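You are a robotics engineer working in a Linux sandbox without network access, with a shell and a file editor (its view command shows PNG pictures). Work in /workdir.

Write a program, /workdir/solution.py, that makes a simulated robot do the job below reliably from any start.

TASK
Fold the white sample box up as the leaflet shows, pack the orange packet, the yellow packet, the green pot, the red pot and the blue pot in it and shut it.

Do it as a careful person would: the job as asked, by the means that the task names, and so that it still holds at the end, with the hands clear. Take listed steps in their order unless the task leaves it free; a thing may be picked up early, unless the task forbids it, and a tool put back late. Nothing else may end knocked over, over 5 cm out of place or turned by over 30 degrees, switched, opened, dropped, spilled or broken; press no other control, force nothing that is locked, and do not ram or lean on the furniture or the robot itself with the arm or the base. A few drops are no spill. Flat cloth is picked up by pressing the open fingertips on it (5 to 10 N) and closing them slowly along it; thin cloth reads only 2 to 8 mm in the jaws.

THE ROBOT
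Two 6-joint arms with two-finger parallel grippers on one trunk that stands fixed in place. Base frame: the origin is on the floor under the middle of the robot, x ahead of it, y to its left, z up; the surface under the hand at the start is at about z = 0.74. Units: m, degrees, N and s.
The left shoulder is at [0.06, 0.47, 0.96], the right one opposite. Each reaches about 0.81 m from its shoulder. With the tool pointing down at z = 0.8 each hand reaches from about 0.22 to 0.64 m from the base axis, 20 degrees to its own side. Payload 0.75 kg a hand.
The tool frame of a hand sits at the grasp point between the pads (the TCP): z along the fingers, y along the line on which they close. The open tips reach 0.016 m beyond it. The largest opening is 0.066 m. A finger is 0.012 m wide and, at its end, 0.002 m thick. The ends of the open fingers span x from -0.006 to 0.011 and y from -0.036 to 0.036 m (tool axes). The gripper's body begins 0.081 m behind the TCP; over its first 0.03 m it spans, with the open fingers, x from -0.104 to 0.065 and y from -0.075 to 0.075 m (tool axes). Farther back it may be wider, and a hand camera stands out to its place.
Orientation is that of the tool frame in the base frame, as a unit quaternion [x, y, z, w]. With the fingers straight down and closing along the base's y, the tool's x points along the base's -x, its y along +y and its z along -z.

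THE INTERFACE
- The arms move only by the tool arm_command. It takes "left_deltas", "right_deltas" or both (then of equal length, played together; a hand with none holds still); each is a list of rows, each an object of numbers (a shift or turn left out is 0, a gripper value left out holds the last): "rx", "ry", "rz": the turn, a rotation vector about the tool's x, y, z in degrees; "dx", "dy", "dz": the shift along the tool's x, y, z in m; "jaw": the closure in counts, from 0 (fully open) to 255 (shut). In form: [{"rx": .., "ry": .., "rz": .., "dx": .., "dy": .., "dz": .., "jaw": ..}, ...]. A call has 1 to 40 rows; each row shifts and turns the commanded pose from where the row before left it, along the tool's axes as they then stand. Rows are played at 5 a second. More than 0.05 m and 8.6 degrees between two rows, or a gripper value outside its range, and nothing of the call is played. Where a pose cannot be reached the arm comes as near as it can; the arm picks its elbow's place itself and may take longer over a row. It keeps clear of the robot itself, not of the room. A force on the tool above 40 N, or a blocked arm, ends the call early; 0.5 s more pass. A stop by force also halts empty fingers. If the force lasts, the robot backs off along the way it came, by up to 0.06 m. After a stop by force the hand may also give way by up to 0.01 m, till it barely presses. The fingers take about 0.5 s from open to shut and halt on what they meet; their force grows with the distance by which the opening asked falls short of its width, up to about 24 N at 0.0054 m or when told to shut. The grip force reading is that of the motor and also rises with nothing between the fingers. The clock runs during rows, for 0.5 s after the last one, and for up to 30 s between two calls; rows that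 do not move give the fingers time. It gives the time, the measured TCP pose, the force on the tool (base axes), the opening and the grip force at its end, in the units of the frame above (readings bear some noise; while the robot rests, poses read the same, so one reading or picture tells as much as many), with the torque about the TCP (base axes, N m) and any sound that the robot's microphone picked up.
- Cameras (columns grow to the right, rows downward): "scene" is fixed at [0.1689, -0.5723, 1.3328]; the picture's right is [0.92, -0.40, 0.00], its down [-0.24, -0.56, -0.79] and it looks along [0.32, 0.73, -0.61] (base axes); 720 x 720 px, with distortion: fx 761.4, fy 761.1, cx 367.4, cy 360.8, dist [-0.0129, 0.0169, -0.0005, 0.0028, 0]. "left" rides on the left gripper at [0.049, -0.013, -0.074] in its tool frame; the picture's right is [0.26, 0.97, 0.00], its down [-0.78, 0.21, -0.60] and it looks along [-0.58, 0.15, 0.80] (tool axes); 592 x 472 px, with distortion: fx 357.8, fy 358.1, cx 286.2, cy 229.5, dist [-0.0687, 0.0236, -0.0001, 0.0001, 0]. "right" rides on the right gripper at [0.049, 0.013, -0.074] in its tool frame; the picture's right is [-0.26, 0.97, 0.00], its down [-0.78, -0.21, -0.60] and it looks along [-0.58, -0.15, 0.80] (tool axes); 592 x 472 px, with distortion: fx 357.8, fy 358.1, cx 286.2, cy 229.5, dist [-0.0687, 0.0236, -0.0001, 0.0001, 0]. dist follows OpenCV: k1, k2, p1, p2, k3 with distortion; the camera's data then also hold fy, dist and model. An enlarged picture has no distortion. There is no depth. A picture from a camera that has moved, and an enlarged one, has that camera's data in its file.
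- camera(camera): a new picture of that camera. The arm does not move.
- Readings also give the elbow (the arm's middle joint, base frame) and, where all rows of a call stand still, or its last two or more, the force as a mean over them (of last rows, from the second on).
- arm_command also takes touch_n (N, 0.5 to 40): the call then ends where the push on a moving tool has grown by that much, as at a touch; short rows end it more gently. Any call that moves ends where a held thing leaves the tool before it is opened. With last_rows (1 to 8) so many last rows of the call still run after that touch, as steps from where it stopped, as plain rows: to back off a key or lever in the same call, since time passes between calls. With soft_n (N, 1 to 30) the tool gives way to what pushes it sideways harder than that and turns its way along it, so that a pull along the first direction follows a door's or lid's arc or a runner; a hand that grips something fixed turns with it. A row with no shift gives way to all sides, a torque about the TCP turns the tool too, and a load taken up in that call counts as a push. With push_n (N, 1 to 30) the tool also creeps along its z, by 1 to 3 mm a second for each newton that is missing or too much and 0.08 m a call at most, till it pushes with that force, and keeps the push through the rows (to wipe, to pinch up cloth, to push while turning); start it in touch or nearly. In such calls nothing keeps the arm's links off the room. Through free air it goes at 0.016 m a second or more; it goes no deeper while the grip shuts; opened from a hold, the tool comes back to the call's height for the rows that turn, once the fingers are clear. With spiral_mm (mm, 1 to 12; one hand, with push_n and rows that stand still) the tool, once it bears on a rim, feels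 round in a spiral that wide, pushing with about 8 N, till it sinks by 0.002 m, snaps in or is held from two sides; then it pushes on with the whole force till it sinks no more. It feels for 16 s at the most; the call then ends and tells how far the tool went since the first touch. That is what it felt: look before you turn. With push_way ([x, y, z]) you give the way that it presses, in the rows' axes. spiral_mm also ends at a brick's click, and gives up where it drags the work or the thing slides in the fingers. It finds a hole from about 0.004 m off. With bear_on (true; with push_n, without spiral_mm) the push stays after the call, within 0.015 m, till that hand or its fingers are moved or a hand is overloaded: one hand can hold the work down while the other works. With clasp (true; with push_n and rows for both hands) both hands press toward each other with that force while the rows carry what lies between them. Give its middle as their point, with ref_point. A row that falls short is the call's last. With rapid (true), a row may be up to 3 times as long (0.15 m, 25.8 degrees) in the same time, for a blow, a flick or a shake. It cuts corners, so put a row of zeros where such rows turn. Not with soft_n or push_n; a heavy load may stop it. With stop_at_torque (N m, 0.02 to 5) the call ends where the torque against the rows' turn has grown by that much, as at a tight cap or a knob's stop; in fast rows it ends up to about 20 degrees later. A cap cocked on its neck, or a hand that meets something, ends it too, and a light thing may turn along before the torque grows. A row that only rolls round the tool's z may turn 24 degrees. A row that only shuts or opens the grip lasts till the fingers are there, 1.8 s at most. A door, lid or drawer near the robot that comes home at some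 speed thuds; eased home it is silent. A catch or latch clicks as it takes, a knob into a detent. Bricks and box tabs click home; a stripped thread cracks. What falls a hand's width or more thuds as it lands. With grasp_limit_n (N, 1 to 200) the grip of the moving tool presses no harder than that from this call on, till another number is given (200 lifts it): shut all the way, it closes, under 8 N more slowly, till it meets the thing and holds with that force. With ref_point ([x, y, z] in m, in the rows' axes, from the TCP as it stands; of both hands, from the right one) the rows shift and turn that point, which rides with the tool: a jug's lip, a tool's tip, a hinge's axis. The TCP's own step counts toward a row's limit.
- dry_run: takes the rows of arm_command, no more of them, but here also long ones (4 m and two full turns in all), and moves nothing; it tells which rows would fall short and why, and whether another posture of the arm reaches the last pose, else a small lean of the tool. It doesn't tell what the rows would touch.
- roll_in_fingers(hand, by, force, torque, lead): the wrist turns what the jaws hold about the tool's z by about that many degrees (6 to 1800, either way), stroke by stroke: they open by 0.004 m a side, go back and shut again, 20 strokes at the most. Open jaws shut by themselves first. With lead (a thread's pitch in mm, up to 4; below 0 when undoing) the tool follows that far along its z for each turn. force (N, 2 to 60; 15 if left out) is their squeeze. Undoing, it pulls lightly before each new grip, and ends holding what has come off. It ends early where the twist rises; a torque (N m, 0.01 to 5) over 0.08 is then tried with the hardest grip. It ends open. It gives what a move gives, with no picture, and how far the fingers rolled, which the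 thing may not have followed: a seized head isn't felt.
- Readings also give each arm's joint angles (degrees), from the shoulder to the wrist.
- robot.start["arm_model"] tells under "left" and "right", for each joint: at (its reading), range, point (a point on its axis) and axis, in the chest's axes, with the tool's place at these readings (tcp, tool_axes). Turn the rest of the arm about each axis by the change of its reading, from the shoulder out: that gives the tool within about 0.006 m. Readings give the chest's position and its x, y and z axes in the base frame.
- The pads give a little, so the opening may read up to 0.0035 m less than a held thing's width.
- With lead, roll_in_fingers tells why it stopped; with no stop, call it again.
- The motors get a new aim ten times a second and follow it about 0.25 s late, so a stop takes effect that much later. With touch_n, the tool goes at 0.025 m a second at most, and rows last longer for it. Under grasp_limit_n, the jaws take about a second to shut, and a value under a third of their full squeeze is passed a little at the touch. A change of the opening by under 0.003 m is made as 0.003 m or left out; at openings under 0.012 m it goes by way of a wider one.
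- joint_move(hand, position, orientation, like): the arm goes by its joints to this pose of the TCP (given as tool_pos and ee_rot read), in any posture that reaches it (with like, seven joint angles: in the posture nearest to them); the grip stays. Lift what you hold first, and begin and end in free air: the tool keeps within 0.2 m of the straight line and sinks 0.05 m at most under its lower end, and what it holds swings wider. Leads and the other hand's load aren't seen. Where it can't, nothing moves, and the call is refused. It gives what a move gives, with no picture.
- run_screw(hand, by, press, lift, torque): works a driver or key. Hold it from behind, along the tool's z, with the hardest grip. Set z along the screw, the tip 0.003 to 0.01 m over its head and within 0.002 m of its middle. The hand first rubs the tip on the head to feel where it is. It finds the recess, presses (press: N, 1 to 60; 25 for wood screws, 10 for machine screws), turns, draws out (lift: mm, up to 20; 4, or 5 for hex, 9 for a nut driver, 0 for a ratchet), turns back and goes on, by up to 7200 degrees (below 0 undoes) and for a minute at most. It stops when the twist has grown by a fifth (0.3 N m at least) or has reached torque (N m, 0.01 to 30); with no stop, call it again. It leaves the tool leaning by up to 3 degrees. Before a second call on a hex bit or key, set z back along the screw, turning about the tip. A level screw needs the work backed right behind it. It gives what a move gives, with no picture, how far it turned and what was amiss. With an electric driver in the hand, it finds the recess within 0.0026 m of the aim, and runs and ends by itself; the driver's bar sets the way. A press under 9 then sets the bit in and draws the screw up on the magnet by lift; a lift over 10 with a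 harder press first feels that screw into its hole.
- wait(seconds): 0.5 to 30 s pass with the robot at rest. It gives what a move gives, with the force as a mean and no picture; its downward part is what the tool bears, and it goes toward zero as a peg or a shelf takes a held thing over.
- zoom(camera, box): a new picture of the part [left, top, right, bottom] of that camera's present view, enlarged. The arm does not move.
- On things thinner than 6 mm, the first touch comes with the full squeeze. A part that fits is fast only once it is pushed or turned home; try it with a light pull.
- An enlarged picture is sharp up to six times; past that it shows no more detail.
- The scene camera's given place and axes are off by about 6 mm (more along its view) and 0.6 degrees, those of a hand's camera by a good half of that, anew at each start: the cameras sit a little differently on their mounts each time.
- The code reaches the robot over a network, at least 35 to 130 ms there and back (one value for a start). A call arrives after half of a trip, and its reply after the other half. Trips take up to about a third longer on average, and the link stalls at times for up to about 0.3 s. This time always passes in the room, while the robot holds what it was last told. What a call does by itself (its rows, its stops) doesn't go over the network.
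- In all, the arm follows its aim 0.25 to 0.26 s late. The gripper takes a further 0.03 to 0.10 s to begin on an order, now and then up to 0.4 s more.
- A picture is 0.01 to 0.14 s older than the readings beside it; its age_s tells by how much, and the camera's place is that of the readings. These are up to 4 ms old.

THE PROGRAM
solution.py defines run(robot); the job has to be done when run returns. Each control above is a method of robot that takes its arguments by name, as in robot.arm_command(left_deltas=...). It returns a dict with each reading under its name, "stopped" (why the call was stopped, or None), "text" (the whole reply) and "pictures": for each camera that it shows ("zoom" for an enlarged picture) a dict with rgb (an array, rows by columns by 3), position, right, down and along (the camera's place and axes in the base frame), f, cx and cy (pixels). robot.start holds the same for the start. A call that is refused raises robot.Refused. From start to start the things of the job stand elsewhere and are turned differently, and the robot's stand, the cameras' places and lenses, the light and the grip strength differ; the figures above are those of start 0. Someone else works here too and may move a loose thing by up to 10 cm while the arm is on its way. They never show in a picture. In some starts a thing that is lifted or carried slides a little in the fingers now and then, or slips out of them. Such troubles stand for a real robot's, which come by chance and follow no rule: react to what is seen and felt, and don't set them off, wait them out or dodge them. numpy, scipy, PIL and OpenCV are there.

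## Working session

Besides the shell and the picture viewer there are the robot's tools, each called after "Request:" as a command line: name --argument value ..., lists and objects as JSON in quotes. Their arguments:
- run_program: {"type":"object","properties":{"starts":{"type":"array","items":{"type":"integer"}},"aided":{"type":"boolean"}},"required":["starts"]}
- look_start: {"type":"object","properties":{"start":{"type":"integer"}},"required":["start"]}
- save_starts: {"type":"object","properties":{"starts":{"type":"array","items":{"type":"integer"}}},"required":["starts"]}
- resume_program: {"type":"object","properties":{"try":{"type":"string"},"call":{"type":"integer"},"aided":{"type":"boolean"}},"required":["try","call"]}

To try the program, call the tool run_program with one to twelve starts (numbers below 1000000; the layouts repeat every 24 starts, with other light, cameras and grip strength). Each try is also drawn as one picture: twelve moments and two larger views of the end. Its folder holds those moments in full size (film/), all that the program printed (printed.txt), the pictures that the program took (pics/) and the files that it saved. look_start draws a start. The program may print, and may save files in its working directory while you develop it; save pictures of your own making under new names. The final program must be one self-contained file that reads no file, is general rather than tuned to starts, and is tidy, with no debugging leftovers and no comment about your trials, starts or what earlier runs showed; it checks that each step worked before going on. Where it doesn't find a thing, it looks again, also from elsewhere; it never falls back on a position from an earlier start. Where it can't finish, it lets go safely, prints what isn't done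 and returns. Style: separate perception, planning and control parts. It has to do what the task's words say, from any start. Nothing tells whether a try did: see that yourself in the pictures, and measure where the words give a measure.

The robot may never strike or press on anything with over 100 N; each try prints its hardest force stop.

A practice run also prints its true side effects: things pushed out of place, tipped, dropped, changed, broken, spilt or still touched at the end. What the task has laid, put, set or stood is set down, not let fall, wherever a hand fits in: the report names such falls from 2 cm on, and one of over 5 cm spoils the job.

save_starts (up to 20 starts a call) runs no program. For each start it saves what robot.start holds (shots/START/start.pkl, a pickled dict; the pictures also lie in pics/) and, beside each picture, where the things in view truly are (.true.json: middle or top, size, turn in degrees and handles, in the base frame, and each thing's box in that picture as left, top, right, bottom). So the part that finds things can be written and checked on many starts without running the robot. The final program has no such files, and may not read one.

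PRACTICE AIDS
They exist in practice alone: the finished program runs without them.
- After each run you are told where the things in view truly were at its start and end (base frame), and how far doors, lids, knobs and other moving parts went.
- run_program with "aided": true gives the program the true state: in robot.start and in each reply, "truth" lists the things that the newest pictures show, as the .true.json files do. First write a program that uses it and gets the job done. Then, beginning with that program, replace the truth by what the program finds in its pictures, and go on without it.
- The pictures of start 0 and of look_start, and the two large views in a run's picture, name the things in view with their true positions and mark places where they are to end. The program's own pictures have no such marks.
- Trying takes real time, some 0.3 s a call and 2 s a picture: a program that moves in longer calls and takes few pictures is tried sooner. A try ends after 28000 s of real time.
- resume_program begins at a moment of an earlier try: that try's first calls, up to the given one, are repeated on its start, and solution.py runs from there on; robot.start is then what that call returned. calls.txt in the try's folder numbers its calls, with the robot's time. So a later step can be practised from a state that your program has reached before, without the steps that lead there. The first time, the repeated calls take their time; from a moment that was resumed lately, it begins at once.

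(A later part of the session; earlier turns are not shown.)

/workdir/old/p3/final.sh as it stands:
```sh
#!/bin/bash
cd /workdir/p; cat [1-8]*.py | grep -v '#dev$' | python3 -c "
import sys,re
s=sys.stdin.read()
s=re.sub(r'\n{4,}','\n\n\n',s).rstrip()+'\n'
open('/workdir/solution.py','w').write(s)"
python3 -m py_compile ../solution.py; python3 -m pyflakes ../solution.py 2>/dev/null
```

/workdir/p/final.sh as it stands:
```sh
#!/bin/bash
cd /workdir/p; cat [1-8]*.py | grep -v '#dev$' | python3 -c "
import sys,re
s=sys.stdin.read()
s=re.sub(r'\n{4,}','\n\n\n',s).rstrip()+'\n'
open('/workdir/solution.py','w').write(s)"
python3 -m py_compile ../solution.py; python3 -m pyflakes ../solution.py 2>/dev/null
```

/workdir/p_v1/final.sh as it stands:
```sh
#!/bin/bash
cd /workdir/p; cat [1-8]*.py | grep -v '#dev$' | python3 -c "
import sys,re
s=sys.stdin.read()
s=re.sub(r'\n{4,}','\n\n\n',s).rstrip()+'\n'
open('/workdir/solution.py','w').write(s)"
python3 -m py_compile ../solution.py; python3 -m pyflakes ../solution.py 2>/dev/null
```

```bash
cd /workdir; for d in runs/097_* runs/098_*; do echo "$(basename $d) calls $(wc -l < $d/calls.txt) t $(tail -1 $d/calls.txt | cut -d' ' -f2) :: $(grep -A1 Setback $d/printed.txt | grep -v '^--' | tr '\n' ' ' | cut -c1-260)"; done; cd p; ./final.sh; cp ../solution.py ../dev/final_v2.py; diff ../dev/final_v1.py ../solution.py; grep -c '#dev\|DEV' ../solution.py
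```

```text
097_start100 calls 887 t 1878.1 :: 
097_start101 calls 1017 t 2078.1 :: Setback: stopped in row 3 (right hand): the force on the tool passed its limit at 40 N (the readings are from after the stop); the commanded pose is now the measured one. Done: fold and lock the front wall. 
097_start102 calls 755 t 1645.4 :: 
097_start103 calls 916 t 1893.5 :: 
097_start104 calls 878 t 1861.9 :: 
097_start105 calls 1118 t 2256.5 :: 
097_start106 calls 875 t 1888.2 :: Setback: stopped in row 4 (right hand): the force on the tool passed its limit at 40 N (the readings are from after the stop); the commanded pose is now the measured one. Done: fold and lock the front wall. 
097_start117 calls 895 t 1805.5 :: 
097_start96 calls 899 t 1881.2 :: 
097_start97 calls 794 t 1705.7 :: 
097_start98 calls 899 t 1808.4 :: 
097_start99 calls 886 t 1883.0 :: 
098_start107 calls 901 t 1924.8 :: Setback: stopped in row 2 (right hand): the force on the tool passed its limit at 40 N (the readings are from after the stop); the commanded pose is now the measured one. Done: fold and lock the front wall. 
098_start108 calls 943 t 1960.0 :: Setback: stopped in row 21 (right hand): the force on the tool passed its limit at 44 N (the readings are from after the stop); the commanded pose is now the measured one. Done: fold up the far side. 
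098_start109 calls 855 t 1765.5 :: 
098_start110 calls 928 t 1891.6 :: Setback: stopped in row 6 (left hand): the held thing left the tool; the commanded pose is now the measured one. Done: pack the packets and the pots. 
098_start111 calls 864 t 1843.1 :: 
098_start112 calls 864 t 1736.8 :: Setback: stopped in row 19 (left hand): the force on the tool passed its limit at 41 N (the readings are from after the stop); the commanded pose is now the measured one. Done: fold up the near side. 
098_start113 calls 902 t 1868.8 :: Setback: stopped in row 3 (left hand): the force on the tool passed its limit at 44 N (the readings are from after the stop); the commanded pose is now the measured one. Done: fold up the far side. 
098_start114 calls 873 t 1852.8 :: 
098_start115 calls 950 t 1893.7 :: 
098_start116 calls 268 t 484.5 :: Setback: the views of the blank disagree. Setback: the views of the blank disagree. Setback: the views of the blank disagree. Setback: the views of the blank disagree. Setback: the views of the blank disagree. Setback: the views of the blank disagree. Setback:
098_start118 calls 934 t 1895.5 :: 
098_start119 calls 963 t 1986.5 :: 
617c617
<         self.hand, self.joints, self.mount = hand, joints, mount
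---
>         self.hand, self.joints, self.mount, self.view = hand, joints, mount, view
618a619
>         self.sound = self.fit.shows_box() and self.fit.share(self.fit.on_table) > 0.75
621a623,625
>     def camera(self, errors):
>         return true_camera(self.hand, self.joints, self.mount, errors[self.hand])
> 
623c627,632
<         return self.weights @ twist_of(inv(on_table(place) @ self.relative) @ true_camera(self.hand, self.joints, self.mount, errors))
---
>         return self.weights @ twist_of(inv(on_table(place) @ self.relative) @ self.camera(errors))
> 
>     def matched_anew(self, place, errors):
>         """The same picture, matched from where a calibration puts the camera and the box."""
>         self.view.pose = self.camera(errors)
>         return Sighting(self.hand, self.joints, self.mount, self.view, best_place([self.view], Box(place), 30, 6, 6))
627c636
<     """The errors of both arms and the box's place that explain the sightings, and how badly they still fit."""
---
>     """The errors of both arms and the box's place that explain the sound sightings, and how badly they still fit."""
634c643
<         return np.concatenate([x] + [s.misses(moved, errors[s.hand]) for s in sightings])
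---
>         return np.concatenate([x] + [s.misses(moved, errors) for s in sightings if s.sound])
703,704c712,713
< def survey_poses(hand, box):
<     """Poses of many wrist postures from which a hand sees its half of the flat blank."""
---
> def survey_poses(hand, box, swing):
>     """Poses of many wrist postures, all swung round by that angle, from which a hand sees its half of the flat blank."""
706c715
<     ahead = bearing(target - SHOULDER[hand])
---
>     ahead = bearing(target - SHOULDER[hand]) + swing
1568a1578
>         self.survey_swings = itertools.cycle((0, 12, -12))  # a survey that is taken up again looks from elsewhere
1590a1601,1610
>     def glimpse(self, hand):
>         """The blank's rough place, as a hand sees it before it is calibrated."""
>         arm, side = self.body[hand], OWN_SIDE[hand]
>         for x, y, height in ((370, 250, 340), (330, 120, 340), (420, 330, 300)):
>             view = arm.view_from(viewpoint(hand, (x, y * side, TABLE + height), (370, (y - 220) * side, TABLE)))
>             box = best_place([view], best_place([view], Box((360, 60, 0)), 240, 90, 12), 24, 8, 4)
>             if Sighting(hand, arm.joints, arm.mount, view, box).fit.shows_box():
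>                 return box
>         raise Setback("the blank is not to be seen")
> 
1593c1613
<         sightings, box = [], Box((360, 60, 0))
---
>         sightings, swing = [], next(self.survey_swings)
1596,1605c1616,1617
<             arm, side = self.body[hand], OWN_SIDE[hand]
<             for x, y, height in ((370, 250, 340), (330, 120, 340), (420, 330, 300)):
<                 view = arm.view_from(viewpoint(hand, (x, y * side, TABLE + height), (370, (y - 220) * side, TABLE)))
<                 found = best_place([view], best_place([view], Box((360, 60, 0)), 240, 90, 12), 24, 8, 4)
<                 if Sighting(hand, arm.joints, arm.mount, view, found).fit.shows_box():
<                     break
<             else:
<                 raise Setback("the blank is not to be seen")
<             box = box if sightings else found
<             for goal in survey_poses(hand, box):
---
>             arm, box = self.body[hand], self.glimpse(hand)
>             for goal in survey_poses(hand, box, swing):
1607,1609c1619
<                 sighting = Sighting(hand, arm.joints, arm.mount, view, best_place([view], box, 48, 8, 6))
<                 if sighting.fit.shows_box() and sighting.fit.share(sighting.fit.on_table) > 0.75:
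<                     sightings.append(sighting)
---
>                 sightings.append(Sighting(hand, arm.joints, arm.mount, view, best_place([view], box, 48, 8, 6)))
1612c1622,1624
<         if misfit > 2.5 or any(sum(s.hand == hand for s in sightings) < 5 for hand in HANDS):
---
>         sightings = [sighting.matched_anew(place, errors) for sighting in sightings]
>         errors, place, misfit = calibrate(sightings, place)
>         if misfit > 2.5 or any(sum(s.sound for s in sightings if s.hand == hand) < 5 for hand in HANDS):
0
```

Request:
run_program --starts '[116,120,121,122,123,124,125,126,127,128,129,130]'

```text
start 116: the program ran to its end; ended at 1739 s after 810 calls; force stops 0; side effects: none; picture: runs/101_start116/film.png
truly, at the start (base frame, m): white sample box middle [0.38, 0.14, 0.741], turned 156.0 degrees; orange packet middle [0.566, 0.033, 0.75], turned -103.0 degrees; white sample box inside top [0.379, 0.138, 0.743], turned 156.0 degrees; yellow packet middle [0.592, -0.062, 0.75], turned -19.0 degrees; green pot middle [0.586, 0.279, 0.75], turned 177.0 degrees; red pot middle [0.6, 0.208, 0.75], turned -102.0 degrees; blue pot middle [0.598, 0.136, 0.75], turned -91.0 degrees; white sample box inner wall middle [0.444, 0.286, 0.741], turned to -0.0 degrees (shut 90.0, open 0.0); white sample box wall top middle [0.434, 0.262, 0.741], turned to -0.0 degrees (shut 90.0, open 0.0); white sample box right front ear middle [0.308, 0.289, 0.741], turned to -0.0 degrees (shut 90.0, open 0.0); white sample box front wall middle [0.423, 0.237, 0.741], turned to -0.0 degrees (shut 90.0, open 0.0); ink pad middle [0.31, -0.898, 0.828], turned 180.0 degrees; white sample box right side middle [0.265, 0.191, 0.741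], turned to 0.0 degrees (shut 90.0, open 0.0); white sample box left front ear middle [0.538, 0.187, 0.741], turned to -0.0 degrees (shut 90.0, open 0.0); upright grey clip middle [0.425, -0.418, 0.753], turned -90.0 degrees; small red t-shirt middle [0.476, 0.605, 0.742], its own corners (two of the hem, then the upper outer ends) [[0.245, 0.438, 0.742], [0.245, 0.771, 0.742], [0.591, 0.857, 0.743], [0.591, 0.353, 0.743]], the middle of its top edge [0.679, 0.605, 0.742], 100% lying open
truly, at the end (base frame, m): white sample box inside top [0.355, 0.086, 0.743], turned 179.0 degrees; upright grey clip middle [0.425, -0.382, 0.753], turned -90.0 degrees; upright grey clip middle [0.425, -0.418, 0.753], turned -90.0 degrees; upright grey clip middle [0.425, -0.346, 0.753], turned -90.0 degrees; upright grey clip middle [0.425, -0.31, 0.753], turned -90.0 degrees; white sample box wall top middle [0.356, 0.166, 0.789], turned to 92.2 degrees (shut 90.0, open 0.0); white sample box front wall middle [0.356, 0.169, 0.766], turned to 89.4 degrees (shut 90.0, open 0.0); white sample box inner wall middle [0.356, 0.162, 0.766], turned to 86.9 degrees (shut 90.0, open 0.0); white sample box lid flap middle [0.356, 0.158, 0.766], turned to 85.9 degrees (shut 90.0, open 0.0); small red t-shirt middle [0.476, 0.605, 0.742], its own corners (two of the hem, then the upper outer ends) [[0.245, 0.438, 0.742], [0.245, 0.771, 0.742], [0.591, 0.857, 0.743], [0.591, 0.353, 0.743]], the middle of its top edge [0.679, 0.605, 0.742], 100% lying open; medium sample strip middle [0.617, -0.382, 0.765], turned -90.0 degrees; long sample strip middle [0.625, -0.418, 0.768], turned -90.0 degrees; short sample strip middle [0.612, -0.346, 0.762], turned -90.0 degrees; long sample strip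 middle [0.625, -0.31, 0.768], turned -90.0 degrees; white sample box lid middle [0.355, 0.08, 0.788], turned to 93.8 degrees (shut 90.0, open 0.0); white sample box right lid wing middle [0.259, 0.084, 0.769], turned to 94.6 degrees (shut 90.0, open 0.0)
truly, parts that move: white sample box inner wall turns from 90 (shut) to 0 (open) degrees: -0 at the start, -1.1 to 109.1 on the way, 86.9 at the end; white sample box wall top turns from 90 (shut) to 0 (open) degrees: -0 at the start, -0 to 102.9 on the way, 92.2 at the end; white sample box right front ear turns from 90 (shut) to 0 (open) degrees: -0 at the start, -7.7 to 123.3 on the way, 89.6 at the end; white sample box front wall turns from 90 (shut) to 0 (open) degrees: -0 at the start, -0.1 to 90.5 on the way, 89.4 at the end; white sample box right side turns from 90 (shut) to 0 (open) degrees: 0 at the start, 0 to 138.2 on the way, 89.6 at the end; white sample box left front ear turns from 90 (shut) to 0 (open) degrees: -0 at the start, -8.8 to 123.7 on the way, 89.6 at the end; white sample box back wall turns from 90 (shut) to 0 (open) degrees: -0 at the start, -1.3 to 90.5 on the way, 87.5 at the end; white sample box right back ear turns from 90 (shut) to 0 (open) degrees: 0 at the start, -7.7 to 148.4 on the way, 89.4 at the end
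Done: find the blank.
Done: fold up the far side.
Done: make room.
Done: fold up the near side.
Done: fold in the back ears.
Done: fold in the front ears.
Done: fold and lock the front wall.
Done: fold up the wings and the flap.
Done: draw the box near.
Done: pack the packets and the pots.
Done: shut the lid.
The box is folded, packed and shut.

start 120: the program ran to its end; ended at 1725 s after 816 calls; force stops 0; side effects: none; picture: runs/101_start120/film.png
truly, at the start (base frame, m): white sample box middle [0.345, 0.124, 0.741], turned 168.0 degrees; orange packet middle [0.554, -0.001, 0.75], turned -91.0 degrees; white sample box inside top [0.345, 0.122, 0.743], turned 168.0 degrees; yellow packet middle [0.535, -0.083, 0.75], turned -55.0 degrees; green pot middle [0.55, 0.24, 0.75], turned -82.0 degrees; red pot middle [0.55, 0.158, 0.75], turned -102.0 degrees; blue pot middle [0.542, 0.08, 0.75], turned -84.0 degrees; white sample box lid middle [0.301, -0.077, 0.741], turned to 0.0 degrees (shut 90.0, open 0.0); white sample box back wall middle [0.323, 0.021, 0.741], turned to -0.0 degrees (shut 90.0, open 0.0); white sample box inner wall middle [0.38, 0.28, 0.741], turned to -0.0 degrees (shut 90.0, open 0.0); white sample box right lid wing middle [0.188, -0.055, 0.741], turned to 0.0 degrees (shut 90.0, open 0.0); white sample box wall top middle [0.374, 0.254, 0.741], turned to -0.0 degrees (shut 90.0, open 0.0); white sample box lid flap middle [0.28, -0.171, 0.741], turned to 0.0 degrees (shut 90.0, open 0.0); white sample box front wall middle [0.368, 0.227, 0.741], turned to -0.0 degrees (shut 90.0, open 0.0); white sample box left front ear middle [0.491, 0.202, 0.741], turned to -0.0 degrees (shut 90.0, open 0.0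); white sample box left lid wing middle [0.413, -0.105, 0.741], turned to 0.0 degrees (shut 90.0, open 0.0)
truly, at the end (base frame, m): white sample box middle [0.353, 0.088, 0.741], turned -180.0 degrees; white sample box inside top [0.353, 0.087, 0.743], turned -180.0 degrees; upright grey clip middle [0.375, -0.396, 0.753], turned -90.0 degrees; upright grey clip middle [0.375, -0.36, 0.753], turned -90.0 degrees; upright grey clip middle [0.375, -0.432, 0.753], turned -90.0 degrees; upright grey clip middle [0.375, -0.468, 0.753], turned -90.0 degrees; white sample box wall top middle [0.352, 0.167, 0.789], turned to 94.1 degrees (shut 90.0, open 0.0); small red t-shirt middle [0.426, 0.555, 0.742], its own corners (two of the hem, then the upper outer ends) [[0.195, 0.388, 0.742], [0.195, 0.721, 0.742], [0.541, 0.807, 0.743], [0.541, 0.303, 0.743]], the middle of its top edge [0.629, 0.555, 0.742], 100% lying open; white sample box front wall middle [0.352, 0.17, 0.766], turned to 89.4 degrees (shut 90.0, open 0.0); long sample strip middle [0.575, -0.36, 0.768], turned -90.0 degrees; short sample strip middle [0.562, -0.396, 0.762], turned -90.0 degrees; medium sample strip middle [0.567, -0.432, 0.765], turned -90.0 degrees; white sample box inner wall middle [0.352, 0.163, 0.765], turned to 85.0 degrees (shut 90.0, open 0.0); white sample box lid flap middle [0.352, 0.158, 0.768], turned to 86.4 degrees (shut 90.0, open 0.0); long sample strip middle [0.575, -0.468, 0.768], turned -90.0 degrees; white sample box lid middle [0.353, 0.081, 0.789], turned to 93.2 degrees (shut 90.0, open 0.0)
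truly, parts that move: white sample box lid turns from 90 (shut) to 0 (open) degrees: 0 at the start, -0.3 to 93.2 on the way, 93.2 at the end; white sample box back wall turns from 90 (shut) to 0 (open) degrees: -0 at the start, -1.1 to 90.6 on the way, 87.4 at the end; white sample box inner wall turns from 90 (shut) to 0 (open) degrees: -0 at the start, -1.1 to 109.1 on the way, 85 at the end; white sample box right lid wing turns from 90 (shut) to 0 (open) degrees: 0 at the start, 0 to 158 on the way, 94.1 at the end; white sample box wall top turns from 90 (shut) to 0 (open) degrees: -0 at the start, -0 to 103.5 on the way, 94.1 at the end; white sample box lid flap turns from 90 (shut) to 0 (open) degrees: 0 at the start, 0 to 118.4 on the way, 86.4 at the end; white sample box front wall turns from 90 (shut) to 0 (open) degrees: -0 at the start, -0.1 to 90 on the way, 89.4 at the end; white sample box left front ear turns from 90 (shut) to 0 (open) degrees: -0 at the start, -17.7 to 122.8 on the way, 89.6 at the end
Done: find the blank.
Done: fold up the far side.
Done: make room.
Done: fold up the near side.
Done: fold in the back ears.
Done: fold in the front ears.
Done: fold and lock the front wall.
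Done: fold up the wings and the flap.
Done: draw the box near.
Done: pack the packets and the pots.
Done: shut the lid.
The box is folded, packed and shut.

start 121: the program ran to its end; ended at 1719 s after 803 calls; force stops 0; side effects: none; picture: runs/101_start121/film.png
truly, at the start (base frame, m): white sample box middle [0.351, 0.004, 0.741], turned -170.0 degrees; orange packet middle [0.559, -0.049, 0.75], turned 97.0 degrees; white sample box inside top [0.351, 0.002, 0.743], turned -170.0 degrees; yellow packet middle [0.572, -0.19, 0.75], turned -63.0 degrees; green pot middle [0.451, 0.287, 0.75], turned -157.0 degrees; red pot middle [0.535, 0.217, 0.75], turned -123.0 degrees; blue pot middle [0.546, 0.091, 0.75], turned -89.0 degrees; white sample box inner wall middle [0.323, 0.161, 0.741], turned to 0.0 degrees (shut 90.0, open 0.0); white sample box wall top middle [0.328, 0.135, 0.741], turned to 0.0 degrees (shut 90.0, open 0.0); white sample box front wall middle [0.332, 0.108, 0.741], turned to -0.0 degrees (shut 90.0, open 0.0); white sample box left front ear middle [0.456, 0.131, 0.741], turned to -0.0 degrees (shut 90.0, open 0.0); white sample box back wall middle [0.369, -0.101, 0.741], turned to 0.0 degrees (shut 90.0, open 0.0); white sample box right back ear middle [0.246, -0.122, 0.741], turned to 0.0 degrees (shut 90.0, open 0.0); white sample box lid middle [0.387, -0.199, 0.741], turned to 0.0 degrees (shut 90.0, open 0.0); white sample box right side middle [0.227, -0.018, 0.741], turned to 0.0 degrees (shut 90.0, open 0.0); white sample box left side middle [0.475, 0.026, 0.741], turned to 0.0 degrees (shut 90.0, open 0.0)
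truly, at the end (base frame, m): white sample box inside top [0.351, 0.021, 0.743], turned -179.0 degrees; upright grey clip middle [0.375, -0.396, 0.753], turned -90.0 degrees; upright grey clip middle [0.375, -0.36, 0.753], turned -90.0 degrees; upright grey clip middle [0.375, -0.432, 0.753], turned -90.0 degrees; upright grey clip middle [0.375, -0.468, 0.753], turned -90.0 degrees; small red t-shirt middle [0.426, 0.555, 0.742], its own corners (two of the hem, then the upper outer ends) [[0.194, 0.389, 0.742], [0.194, 0.722, 0.742], [0.541, 0.808, 0.743], [0.541, 0.303, 0.743]], the middle of its top edge [0.629, 0.555, 0.742], 100% lying open; long sample strip middle [0.575, -0.36, 0.768], turned -90.0 degrees; short sample strip middle [0.562, -0.396, 0.762], turned -90.0 degrees; medium sample strip middle [0.567, -0.432, 0.765], turned -90.0 degrees; long sample strip middle [0.575, -0.468, 0.768], turned -90.0 degrees; white sample box wall top middle [0.349, 0.102, 0.789], turned to 93.0 degrees (shut 90.0, open 0.0); white sample box front wall middle [0.349, 0.105, 0.766], turned to 89.4 degrees (shut 90.0, open 0.0); white sample box inner wall middle [0.35, 0.098, 0.766], turned to 86.1 degrees (shut 90.0, open 0.0); white sample box lid flap middle [0.35, 0.093, 0.763], turned to 85.3 degrees (shut 90.0, open 0.0); white sample box back wall middle [0.353, -0.059, 0.766], turned to 88.0 degrees (shut 90.0, open 0.0); leaflet middle [0.694, -0.48, 0.873], turned -90.0 degrees
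truly, parts that move: white sample box inner wall turns from 90 (shut) to 0 (open) degrees: 0 at the start, -0.9 to 108.7 on the way, 86.1 at the end; white sample box wall top turns from 90 (shut) to 0 (open) degrees: 0 at the start, 0 to 102.1 on the way, 93 at the end; white sample box front wall turns from 90 (shut) to 0 (open) degrees: -0 at the start, -2.8 to 90.5 on the way, 89.4 at the end; white sample box left front ear turns from 90 (shut) to 0 (open) degrees: -0 at the start, -6.8 to 124.6 on the way, 89.6 at the end; white sample box back wall turns from 90 (shut) to 0 (open) degrees: 0 at the start, -1.4 to 90.6 on the way, 88 at the end; white sample box right back ear turns from 90 (shut) to 0 (open) degrees: 0 at the start, -4.5 to 153 on the way, 89.7 at the end; white sample box lid turns from 90 (shut) to 0 (open) degrees: 0 at the start, -0.1 to 94.5 on the way, 94.5 at the end; white sample box right side turns from 90 (shut) to 0 (open) degrees: 0 at the start, 0 to 136.7 on the way, 89.6 at the end
Done: find the blank.
Done: fold up the far side.
Done: make room.
Done: fold up the near side.
Done: fold in the back ears.
Done: fold in the front ears.
Done: fold and lock the front wall.
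Done: fold up the wings and the flap.
Done: draw the box near.
Done: pack the packets and the pots.
Done: shut the lid.
The box is folded, packed and shut.

start 122: the program ran to its end; ended at 1861 s after 885 calls; force stops 1, the hardest at 43 N; side effects: none; picture: runs/101_start122/film.png
truly, at the start (base frame, m): white sample box middle [0.304, -0.082, 0.741], turned 160.0 degrees; orange packet middle [0.512, -0.099, 0.75], turned -108.0 degrees; white sample box inside top [0.304, -0.084, 0.743], turned 160.0 degrees; yellow packet middle [0.55, -0.215, 0.75], turned -93.0 degrees; green pot middle [0.468, 0.169, 0.75], turned -109.0 degrees; red pot middle [0.519, 0.085, 0.75], turned -78.0 degrees; blue pot middle [0.529, 0.011, 0.75], turned -78.0 degrees; white sample box left back ear middle [0.387, -0.223, 0.741], turned to 0.0 degrees (shut 90.0, open 0.0); white sample box left side middle [0.423, -0.125, 0.741], turned to 0.0 degrees (shut 90.0, open 0.0); white sample box back wall middle [0.269, -0.182, 0.741], turned to -0.0 degrees (shut 90.0, open 0.0); white sample box left lid wing middle [0.342, -0.318, 0.741], turned to 0.0 degrees (shut 90.0, open 0.0); white sample box lid middle [0.235, -0.276, 0.741], turned to 0.0 degrees (shut 90.0, open 0.0); white sample box inner wall middle [0.359, 0.069, 0.741], turned to 0.0 degrees (shut 90.0, open 0.0); white sample box wall top middle [0.35, 0.043, 0.741], turned to -0.0 degrees (shut 90.0, open 0.0); white sample box left front ear middle [0.459, -0.023, 0.741], turned to -0.0 degrees (shut 90.0, open 0.0); white sample box front wall middle [0.34, 0.018, 0.741], turned to -0.0 degrees (shut 90.0, open 0.0)
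truly, at the end (base frame, m): white sample box inside top [0.344, 0.014, 0.743], turned -179.0 degrees; upright grey clip middle [0.375, -0.46, 0.753], turned -90.0 degrees; small red t-shirt middle [0.426, 0.455, 0.742], its own corners (two of the hem, then the upper outer ends) [[0.195, 0.288, 0.742], [0.195, 0.622, 0.742], [0.541, 0.708, 0.743], [0.541, 0.202, 0.743]], the middle of its top edge [0.629, 0.455, 0.742], 100% lying open; upright grey clip middle [0.375, -0.496, 0.753], turned -90.0 degrees; upright grey clip middle [0.375, -0.532, 0.753], turned -90.0 degrees; upright grey clip middle [0.375, -0.568, 0.753], turned -90.0 degrees; long sample strip middle [0.575, -0.46, 0.768], turned -90.0 degrees; short sample strip middle [0.562, -0.496, 0.762], turned -90.0 degrees; medium sample strip middle [0.567, -0.532, 0.765], turned -90.0 degrees; white sample box wall top middle [0.342, 0.094, 0.789], turned to 92.5 degrees (shut 90.0, open 0.0); long sample strip middle [0.575, -0.568, 0.768], turned -90.0 degrees; white sample box front wall middle [0.342, 0.098, 0.766], turned to 89.4 degrees (shut 90.0, open 0.0); white sample box inner wall middle [0.342, 0.09, 0.766], turned to 86.7 degrees (shut 90.0, open 0.0); white sample box lid flap middle [0.342, 0.086, 0.764], turned to 85.1 degrees (shut 90.0, open 0.0); white sample box back wall middle [0.345, -0.067, 0.766], turned to 87.5 degrees (shut 90.0, open 0.0)
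truly, parts that move: white sample box left back ear turns from 90 (shut) to 0 (open) degrees: 0 at the start, -25.8 to 144.8 on the way, 89.4 at the end; white sample box left side turns from 90 (shut) to 0 (open) degrees: 0 at the start, 0 to 145.4 on the way, 89.7 at the end; white sample box back wall turns from 90 (shut) to 0 (open) degrees: -0 at the start, -0.5 to 90.6 on the way, 87.5 at the end; white sample box left lid wing turns from 90 (shut) to 0 (open) degrees: 0 at the start, 0 to 159.5 on the way, 93.8 at the end; white sample box lid turns from 90 (shut) to 0 (open) degrees: 0 at the start, -0.1 to 94.5 on the way, 94.5 at the end; white sample box inner wall turns from 90 (shut) to 0 (open) degrees: 0 at the start, -1.2 to 109.4 on the way, 86.7 at the end; white sample box wall top turns from 90 (shut) to 0 (open) degrees: -0 at the start, -0 to 102.8 on the way, 92.5 at the end; white sample box left front ear turns from 90 (shut) to 0 (open) degrees: -0 at the start, -25.8 to 121.2 on the way, 89.6 at the end
Done: find the blank.
Done: fold up the far side.
Done: make room.
Done: fold up the near side.
Done: fold in the back ears.
Done: fold in the front ears.
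Done: fold and lock the front wall.
Setback: stopped in row 4 (right hand): the force on the tool passed its limit at 43 N (the readings are from after the stop); the commanded pose is now the measured one.
Done: fold up the wings and the flap.
Done: draw the box near.
Done: pack the packets and the pots.
Done: shut the lid.
The box is folded, packed and shut.

start 123: the program ran to its end; ended at 1759 s after 827 calls; force stops 0; side effects: none; picture: runs/101_start123/film.png
truly, at the start (base frame, m): white sample box middle [0.381, 0.177, 0.741], turned 167.0 degrees; orange packet middle [0.547, 0.046, 0.75], turned -111.0 degrees; white sample box inside top [0.38, 0.175, 0.743], turned 167.0 degrees; yellow packet middle [0.585, -0.095, 0.75], turned 26.0 degrees; green pot middle [0.602, 0.308, 0.75], turned -104.0 degrees; red pot middle [0.6, 0.208, 0.75], turned -102.0 degrees; blue pot middle [0.6, 0.134, 0.75], turned -92.0 degrees; white sample box lid middle [0.333, -0.024, 0.741], turned to 0.0 degrees (shut 90.0, open 0.0); white sample box back wall middle [0.356, 0.074, 0.741], turned to -0.0 degrees (shut 90.0, open 0.0); white sample box left lid wing middle [0.445, -0.054, 0.741], turned to 0.0 degrees (shut 90.0, open 0.0); white sample box lid flap middle [0.311, -0.118, 0.741], turned to 0.0 degrees (shut 90.0, open 0.0); white sample box right lid wing middle [0.22, -0.001, 0.741], turned to 0.0 degrees (shut 90.0, open 0.0); white sample box left back ear middle [0.478, 0.045, 0.741], turned to 0.0 degrees (shut 90.0, open 0.0); white sample box right front ear middle [0.283, 0.31, 0.741], turned to -0.0 degrees (shut 90.0, open 0.0); white sample box front wall middle [0.405, 0.28, 0.741], turned to -0.0 degrees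 (shut 90.0, open 0.0); white sample box wall top middle [0.411, 0.306, 0.741], turned to -0.0 degrees (shut 90.0, open 0.0)
truly, at the end (base frame, m): white sample box inside top [0.346, 0.087, 0.743], turned -179.0 degrees; upright grey clip middle [0.425, -0.382, 0.753], turned -90.0 degrees; upright grey clip middle [0.425, -0.418, 0.753], turned -90.0 degrees; upright grey clip middle [0.425, -0.346, 0.753], turned -90.0 degrees; upright grey clip middle [0.425, -0.31, 0.753], turned -90.0 degrees; white sample box wall top middle [0.346, 0.167, 0.789], turned to 91.0 degrees (shut 90.0, open 0.0); white sample box front wall middle [0.346, 0.171, 0.766], turned to 89.4 degrees (shut 90.0, open 0.0); white sample box inner wall middle [0.346, 0.164, 0.766], turned to 88.1 degrees (shut 90.0, open 0.0); white sample box lid flap middle [0.346, 0.159, 0.768], turned to 86.4 degrees (shut 90.0, open 0.0); white sample box right front ear middle [0.273, 0.167, 0.766], turned to 89.6 degrees (shut 90.0, open 0.0); small red t-shirt middle [0.476, 0.605, 0.742], its own corners (two of the hem, then the upper outer ends) [[0.244, 0.439, 0.742], [0.244, 0.772, 0.742], [0.591, 0.858, 0.743], [0.591, 0.353, 0.743]], the middle of its top edge [0.679, 0.605, 0.742], 100% lying open; medium sample strip middle [0.617, -0.382, 0.765], turned -90.0 degrees; long sample strip middle [0.625, -0.418, 0.768], turned -90.0 degrees; short sample strip middle [0.612, -0.346, 0.762], turned -90.0 degrees; long sample strip middle [0.625, -0.31, 0.768], turned -90.0 degrees; white sample box lid middle [0.347, 0.082, 0.789], turned to 93.2 degrees (shut 90.0, open 0.0)
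truly, parts that move: white sample box lid turns from 90 (shut) to 0 (open) degrees: 0 at the start, -0.2 to 94.9 on the way, 93.2 at the end; white sample box back wall turns from 90 (shut) to 0 (open) degrees: -0 at the start, -1.7 to 90.6 on the way, 87.4 at the end; white sample box left lid wing turns from 90 (shut) to 0 (open) degrees: 0 at the start, 0 to 156.2 on the way, 91.9 at the end; white sample box lid flap turns from 90 (shut) to 0 (open) degrees: 0 at the start, 0 to 117.1 on the way, 86.4 at the end; white sample box right lid wing turns from 90 (shut) to 0 (open) degrees: 0 at the start, 0 to 156.2 on the way, 91.7 at the end; white sample box left back ear turns from 90 (shut) to 0 (open) degrees: 0 at the start, -6.4 to 146.2 on the way, 89.4 at the end; white sample box right front ear turns from 90 (shut) to 0 (open) degrees: -0 at the start, -26.5 to 116.6 on the way, 89.6 at the end; white sample box front wall turns from 90 (shut) to 0 (open) degrees: -0 at the start, -0.1 to 90.5 on the way, 89.4 at the end
Done: find the blank.
Done: fold up the far side.
Done: make room.
Done: fold up the near side.
Done: fold in the back ears.
Done: fold in the front ears.
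Done: fold and lock the front wall.
Done: fold up the wings and the flap.
Done: draw the box near.
Done: pack the packets and the pots.
Done: shut the lid.
The box is folded, packed and shut.

start 124: the program ran to its end; ended at 1841 s after 887 calls; force stops 0; side effects: none; picture: runs/101_start124/film.png
truly, at the start (base frame, m): white sample box middle [0.407, 0.135, 0.741], turned 162.0 degrees; orange packet middle [0.571, -0.043, 0.75], turned -13.0 degrees; white sample box inside top [0.407, 0.133, 0.743], turned 162.0 degrees; yellow packet middle [0.535, -0.114, 0.75], turned 151.0 degrees; green pot middle [0.6, 0.24, 0.75], turned -82.0 degrees; red pot middle [0.6, 0.158, 0.75], turned -102.0 degrees; blue pot middle [0.596, 0.037, 0.75], turned -91.0 degrees; white sample box right front ear middle [0.321, 0.276, 0.741], turned to -0.0 degrees (shut 90.0, open 0.0); white sample box right side middle [0.288, 0.173, 0.741], turned to 0.0 degrees (shut 90.0, open 0.0); white sample box front wall middle [0.44, 0.236, 0.741], turned to -0.0 degrees (shut 90.0, open 0.0); white sample box wall top middle [0.448, 0.262, 0.741], turned to -0.0 degrees (shut 90.0, open 0.0); white sample box inner wall middle [0.456, 0.287, 0.741], turned to -0.0 degrees (shut 90.0, open 0.0); white sample box right back ear middle [0.256, 0.073, 0.741], turned to 0.0 degrees (shut 90.0, open 0.0); white sample box right lid wing middle [0.233, -0.029, 0.741], turned to 0.0 degrees (shut 90.0, open 0.0); white sample box lid middle [0.344, -0.062, 0.741], turned to 0.0 degrees (shut 90.0, open 0.0); white sample box lid flap middle [0.315, -0.153, 0.741], turned to 0.0 degrees (shut 90.0, open 0.0)
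truly, at the end (base frame, m): white sample box inside top [0.35, 0.092, 0.743], turned 179.0 degrees; upright grey clip middle [0.425, -0.396, 0.753], turned -90.0 degrees; upright grey clip middle [0.425, -0.36, 0.753], turned -90.0 degrees; upright grey clip middle [0.425, -0.432, 0.753], turned -90.0 degrees; upright grey clip middle [0.425, -0.468, 0.753], turned -90.0 degrees; white sample box wall top middle [0.351, 0.172, 0.789], turned to 90.9 degrees (shut 90.0, open 0.0); white sample box front wall middle [0.351, 0.175, 0.766], turned to 89.4 degrees (shut 90.0, open 0.0); small red t-shirt middle [0.476, 0.555, 0.742], its own corners (two of the hem, then the upper outer ends) [[0.244, 0.389, 0.742], [0.244, 0.722, 0.742], [0.591, 0.808, 0.743], [0.591, 0.303, 0.743]], the middle of its top edge [0.679, 0.555, 0.742], 100% lying open; white sample box inner wall middle [0.351, 0.168, 0.766], turned to 88.3 degrees (shut 90.0, open 0.0); white sample box lid flap middle [0.351, 0.164, 0.768], turned to 86.4 degrees (shut 90.0, open 0.0); long sample strip middle [0.625, -0.36, 0.768], turned -90.0 degrees; short sample strip middle [0.612, -0.396, 0.762], turned -90.0 degrees; medium sample strip middle [0.617, -0.432, 0.765], turned -90.0 degrees; white sample box lid middle [0.35, 0.086, 0.789], turned to 93.2 degrees (shut 90.0, open 0.0); long sample strip middle [0.625, -0.468, 0.768], turned -90.0 degrees; white sample box right side middle [0.248, 0.094, 0.766], turned to 89.6 degrees (shut 90.0, open 0.0)
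truly, parts that move: white sample box right front ear turns from 90 (shut) to 0 (open) degrees: -0 at the start, -5.8 to 123.8 on the way, 89.6 at the end; white sample box right side turns from 90 (shut) to 0 (open) degrees: 0 at the start, 0 to 137.3 on the way, 89.6 at the end; white sample box front wall turns from 90 (shut) to 0 (open) degrees: -0 at the start, -0.1 to 89.9 on the way, 89.4 at the end; white sample box wall top turns from 90 (shut) to 0 (open) degrees: -0 at the start, -0 to 100.1 on the way, 90.9 at the end; white sample box inner wall turns from 90 (shut) to 0 (open) degrees: -0 at the start, -1.2 to 107.9 on the way, 88.3 at the end; white sample box right back ear turns from 90 (shut) to 0 (open) degrees: 0 at the start, -5.8 to 144.7 on the way, 89.4 at the end; white sample box right lid wing turns from 90 (shut) to 0 (open) degrees: 0 at the start, 0 to 155.5 on the way, 91.4 at the end; white sample box lid turns from 90 (shut) to 0 (open) degrees: 0 at the start, -0.2 to 94.9 on the way, 93.2 at the end
Done: find the blank.
Done: fold up the far side.
Done: make room.
Done: fold up the near side.
Done: fold in the back ears.
Done: fold in the front ears.
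Done: fold and lock the front wall.
Done: fold up the wings and the flap.
Done: draw the box near.
Done: pack the packets and the pots.
Done: shut the lid.
The box is folded, packed and shut.

start 125: the program ran to its end; ended at 2000 s after 980 calls; force stops 0; side effects: none; picture: runs/101_start125/film.png
truly, at the start (base frame, m): white sample box middle [0.321, 0.01, 0.741], turned 155.0 degrees; orange packet middle [0.525, -0.127, 0.75], turned 58.0 degrees; white sample box inside top [0.32, 0.008, 0.743], turned 155.0 degrees; yellow packet middle [0.464, -0.211, 0.75], turned 68.0 degrees; green pot middle [0.551, 0.138, 0.75], turned -82.0 degrees; red pot middle [0.55, 0.058, 0.75], turned -102.0 degrees; blue pot middle [0.536, -0.02, 0.75], turned -85.0 degrees; white sample box inner wall middle [0.389, 0.155, 0.741], turned to -0.0 degrees (shut 90.0, open 0.0); white sample box wall top middle [0.378, 0.131, 0.741], turned to -0.0 degrees (shut 90.0, open 0.0); white sample box front wall middle [0.366, 0.106, 0.741], turned to -0.0 degrees (shut 90.0, open 0.0); white sample box right front ear middle [0.253, 0.16, 0.741], turned to -0.0 degrees (shut 90.0, open 0.0); white sample box left front ear middle [0.48, 0.054, 0.741], turned to -0.0 degrees (shut 90.0, open 0.0); white sample box left lid wing middle [0.337, -0.229, 0.741], turned to 0.0 degrees (shut 90.0, open 0.0); white sample box left back ear middle [0.39, -0.138, 0.741], turned to 0.0 degrees (shut 90.0, open 0.0); white sample box lid middle [0.234, -0.177, 0.741], turned to -0.0 degrees (shut 90.0, open 0.0); white sample box right side middle [0.207, 0.063, 0.741], turned to 0.0 degrees (shut 90.0, open 0.0)
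truly, at the end (base frame, m): white sample box middle [0.352, 0.013, 0.741], turned 180.0 degrees; white sample box inside top [0.352, 0.011, 0.743], turned 180.0 degrees; upright grey clip middle [0.375, -0.46, 0.753], turned -90.0 degrees; small red t-shirt middle [0.426, 0.455, 0.742], its own corners (two of the hem, then the upper outer ends) [[0.194, 0.289, 0.742], [0.194, 0.622, 0.742], [0.541, 0.708, 0.743], [0.541, 0.203, 0.743]], the middle of its top edge [0.629, 0.455, 0.742], 100% lying open; upright grey clip middle [0.375, -0.496, 0.753], turned -90.0 degrees; upright grey clip middle [0.375, -0.532, 0.753], turned -90.0 degrees; upright grey clip middle [0.375, -0.568, 0.753], turned -90.0 degrees; long sample strip middle [0.575, -0.46, 0.768], turned -90.0 degrees; short sample strip middle [0.562, -0.496, 0.762], turned -90.0 degrees; medium sample strip middle [0.567, -0.532, 0.765], turned -90.0 degrees; white sample box wall top middle [0.353, 0.091, 0.789], turned to 90.9 degrees (shut 90.0, open 0.0); white sample box front wall middle [0.353, 0.094, 0.766], turned to 89.4 degrees (shut 90.0, open 0.0); white sample box inner wall middle [0.353, 0.087, 0.766], turned to 88.2 degrees (shut 90.0, open 0.0); white sample box lid flap middle [0.353, 0.083, 0.768], turned to 86.5 degrees (shut 90.0, open 0.0); white sample box back wall middle [0.352, -0.07, 0.766], turned to 87.4 degrees (shut 90.0, open 0.0); white sample box right back ear middle [0.277, -0.065, 0.766], turned to 89.9 degrees (shut 90.0, open 0.0)
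truly, parts that move: white sample box inner wall turns from 90 (shut) to 0 (open) degrees: -0 at the start, -1.2 to 109.4 on the way, 88.2 at the end; white sample box wall top turns from 90 (shut) to 0 (open) degrees: -0 at the start, -0 to 102.2 on the way, 90.9 at the end; white sample box front wall turns from 90 (shut) to 0 (open) degrees: -0 at the start, -0.1 to 90.8 on the way, 89.4 at the end; white sample box right front ear turns from 90 (shut) to 0 (open) degrees: -0 at the start, -5 to 124.5 on the way, 89.6 at the end; white sample box left front ear turns from 90 (shut) to 0 (open) degrees: -0 at the start, -23.2 to 124.4 on the way, 89.6 at the end; white sample box left lid wing turns from 90 (shut) to 0 (open) degrees: 0 at the start, 0 to 159.3 on the way, 95.1 at the end; white sample box left back ear turns from 90 (shut) to 0 (open) degrees: 0 at the start, -23.2 to 149.9 on the way, 89.4 at the end; white sample box lid turns from 90 (shut) to 0 (open) degrees: -0 at the start, -0.1 to 93.4 on the way, 93.2 at the end
Done: find the blank.
Done: fold up the far side.
Done: make room.
Done: fold up the near side.
Done: fold in the back ears.
Done: fold in the front ears.
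Done: fold and lock the front wall.
Done: fold up the wings and the flap.
Done: draw the box near.
Done: pack the packets and the pots.
Done: shut the lid.
The box is folded, packed and shut.

start 126: the program ran to its end; ended at 2016 s after 917 calls; force stops 1, the hardest at 40 N; side effects: none; picture: runs/101_start126/film.png
truly, at the start (base frame, m): white sample box middle [0.389, 0.011, 0.741], turned -177.0 degrees; orange packet middle [0.598, -0.048, 0.75], turned -99.0 degrees; white sample box inside top [0.389, 0.01, 0.743], turned -177.0 degrees; yellow packet middle [0.607, -0.196, 0.75], turned -97.0 degrees; green pot middle [0.554, 0.194, 0.75], turned -89.0 degrees; red pot middle [0.6, 0.108, 0.75], turned -102.0 degrees; blue pot middle [0.596, 0.031, 0.75], turned -80.0 degrees; white sample box front wall middle [0.383, 0.117, 0.741], turned to -0.0 degrees (shut 90.0, open 0.0); white sample box wall top middle [0.382, 0.144, 0.741], turned to -0.0 degrees (shut 90.0, open 0.0); white sample box inner wall middle [0.38, 0.171, 0.741], turned to 0.0 degrees (shut 90.0, open 0.0); white sample box right front ear middle [0.258, 0.112, 0.741], turned to -0.0 degrees (shut 90.0, open 0.0); white sample box right side middle [0.264, 0.004, 0.741], turned to 0.0 degrees (shut 90.0, open 0.0); white sample box right lid wing middle [0.286, -0.204, 0.741], turned to 0.0 degrees (shut 90.0, open 0.0); white sample box right back ear middle [0.27, -0.101, 0.741], turned to 0.0 degrees (shut 90.0, open 0.0); white sample box back wall middle [0.395, -0.094, 0.741], turned to -0.0 degrees (shut 90.0, open 0.0); white sample box lid middle [0.401, -0.195, 0.741], turned to 0.0 degrees (shut 90.0, open 0.0)
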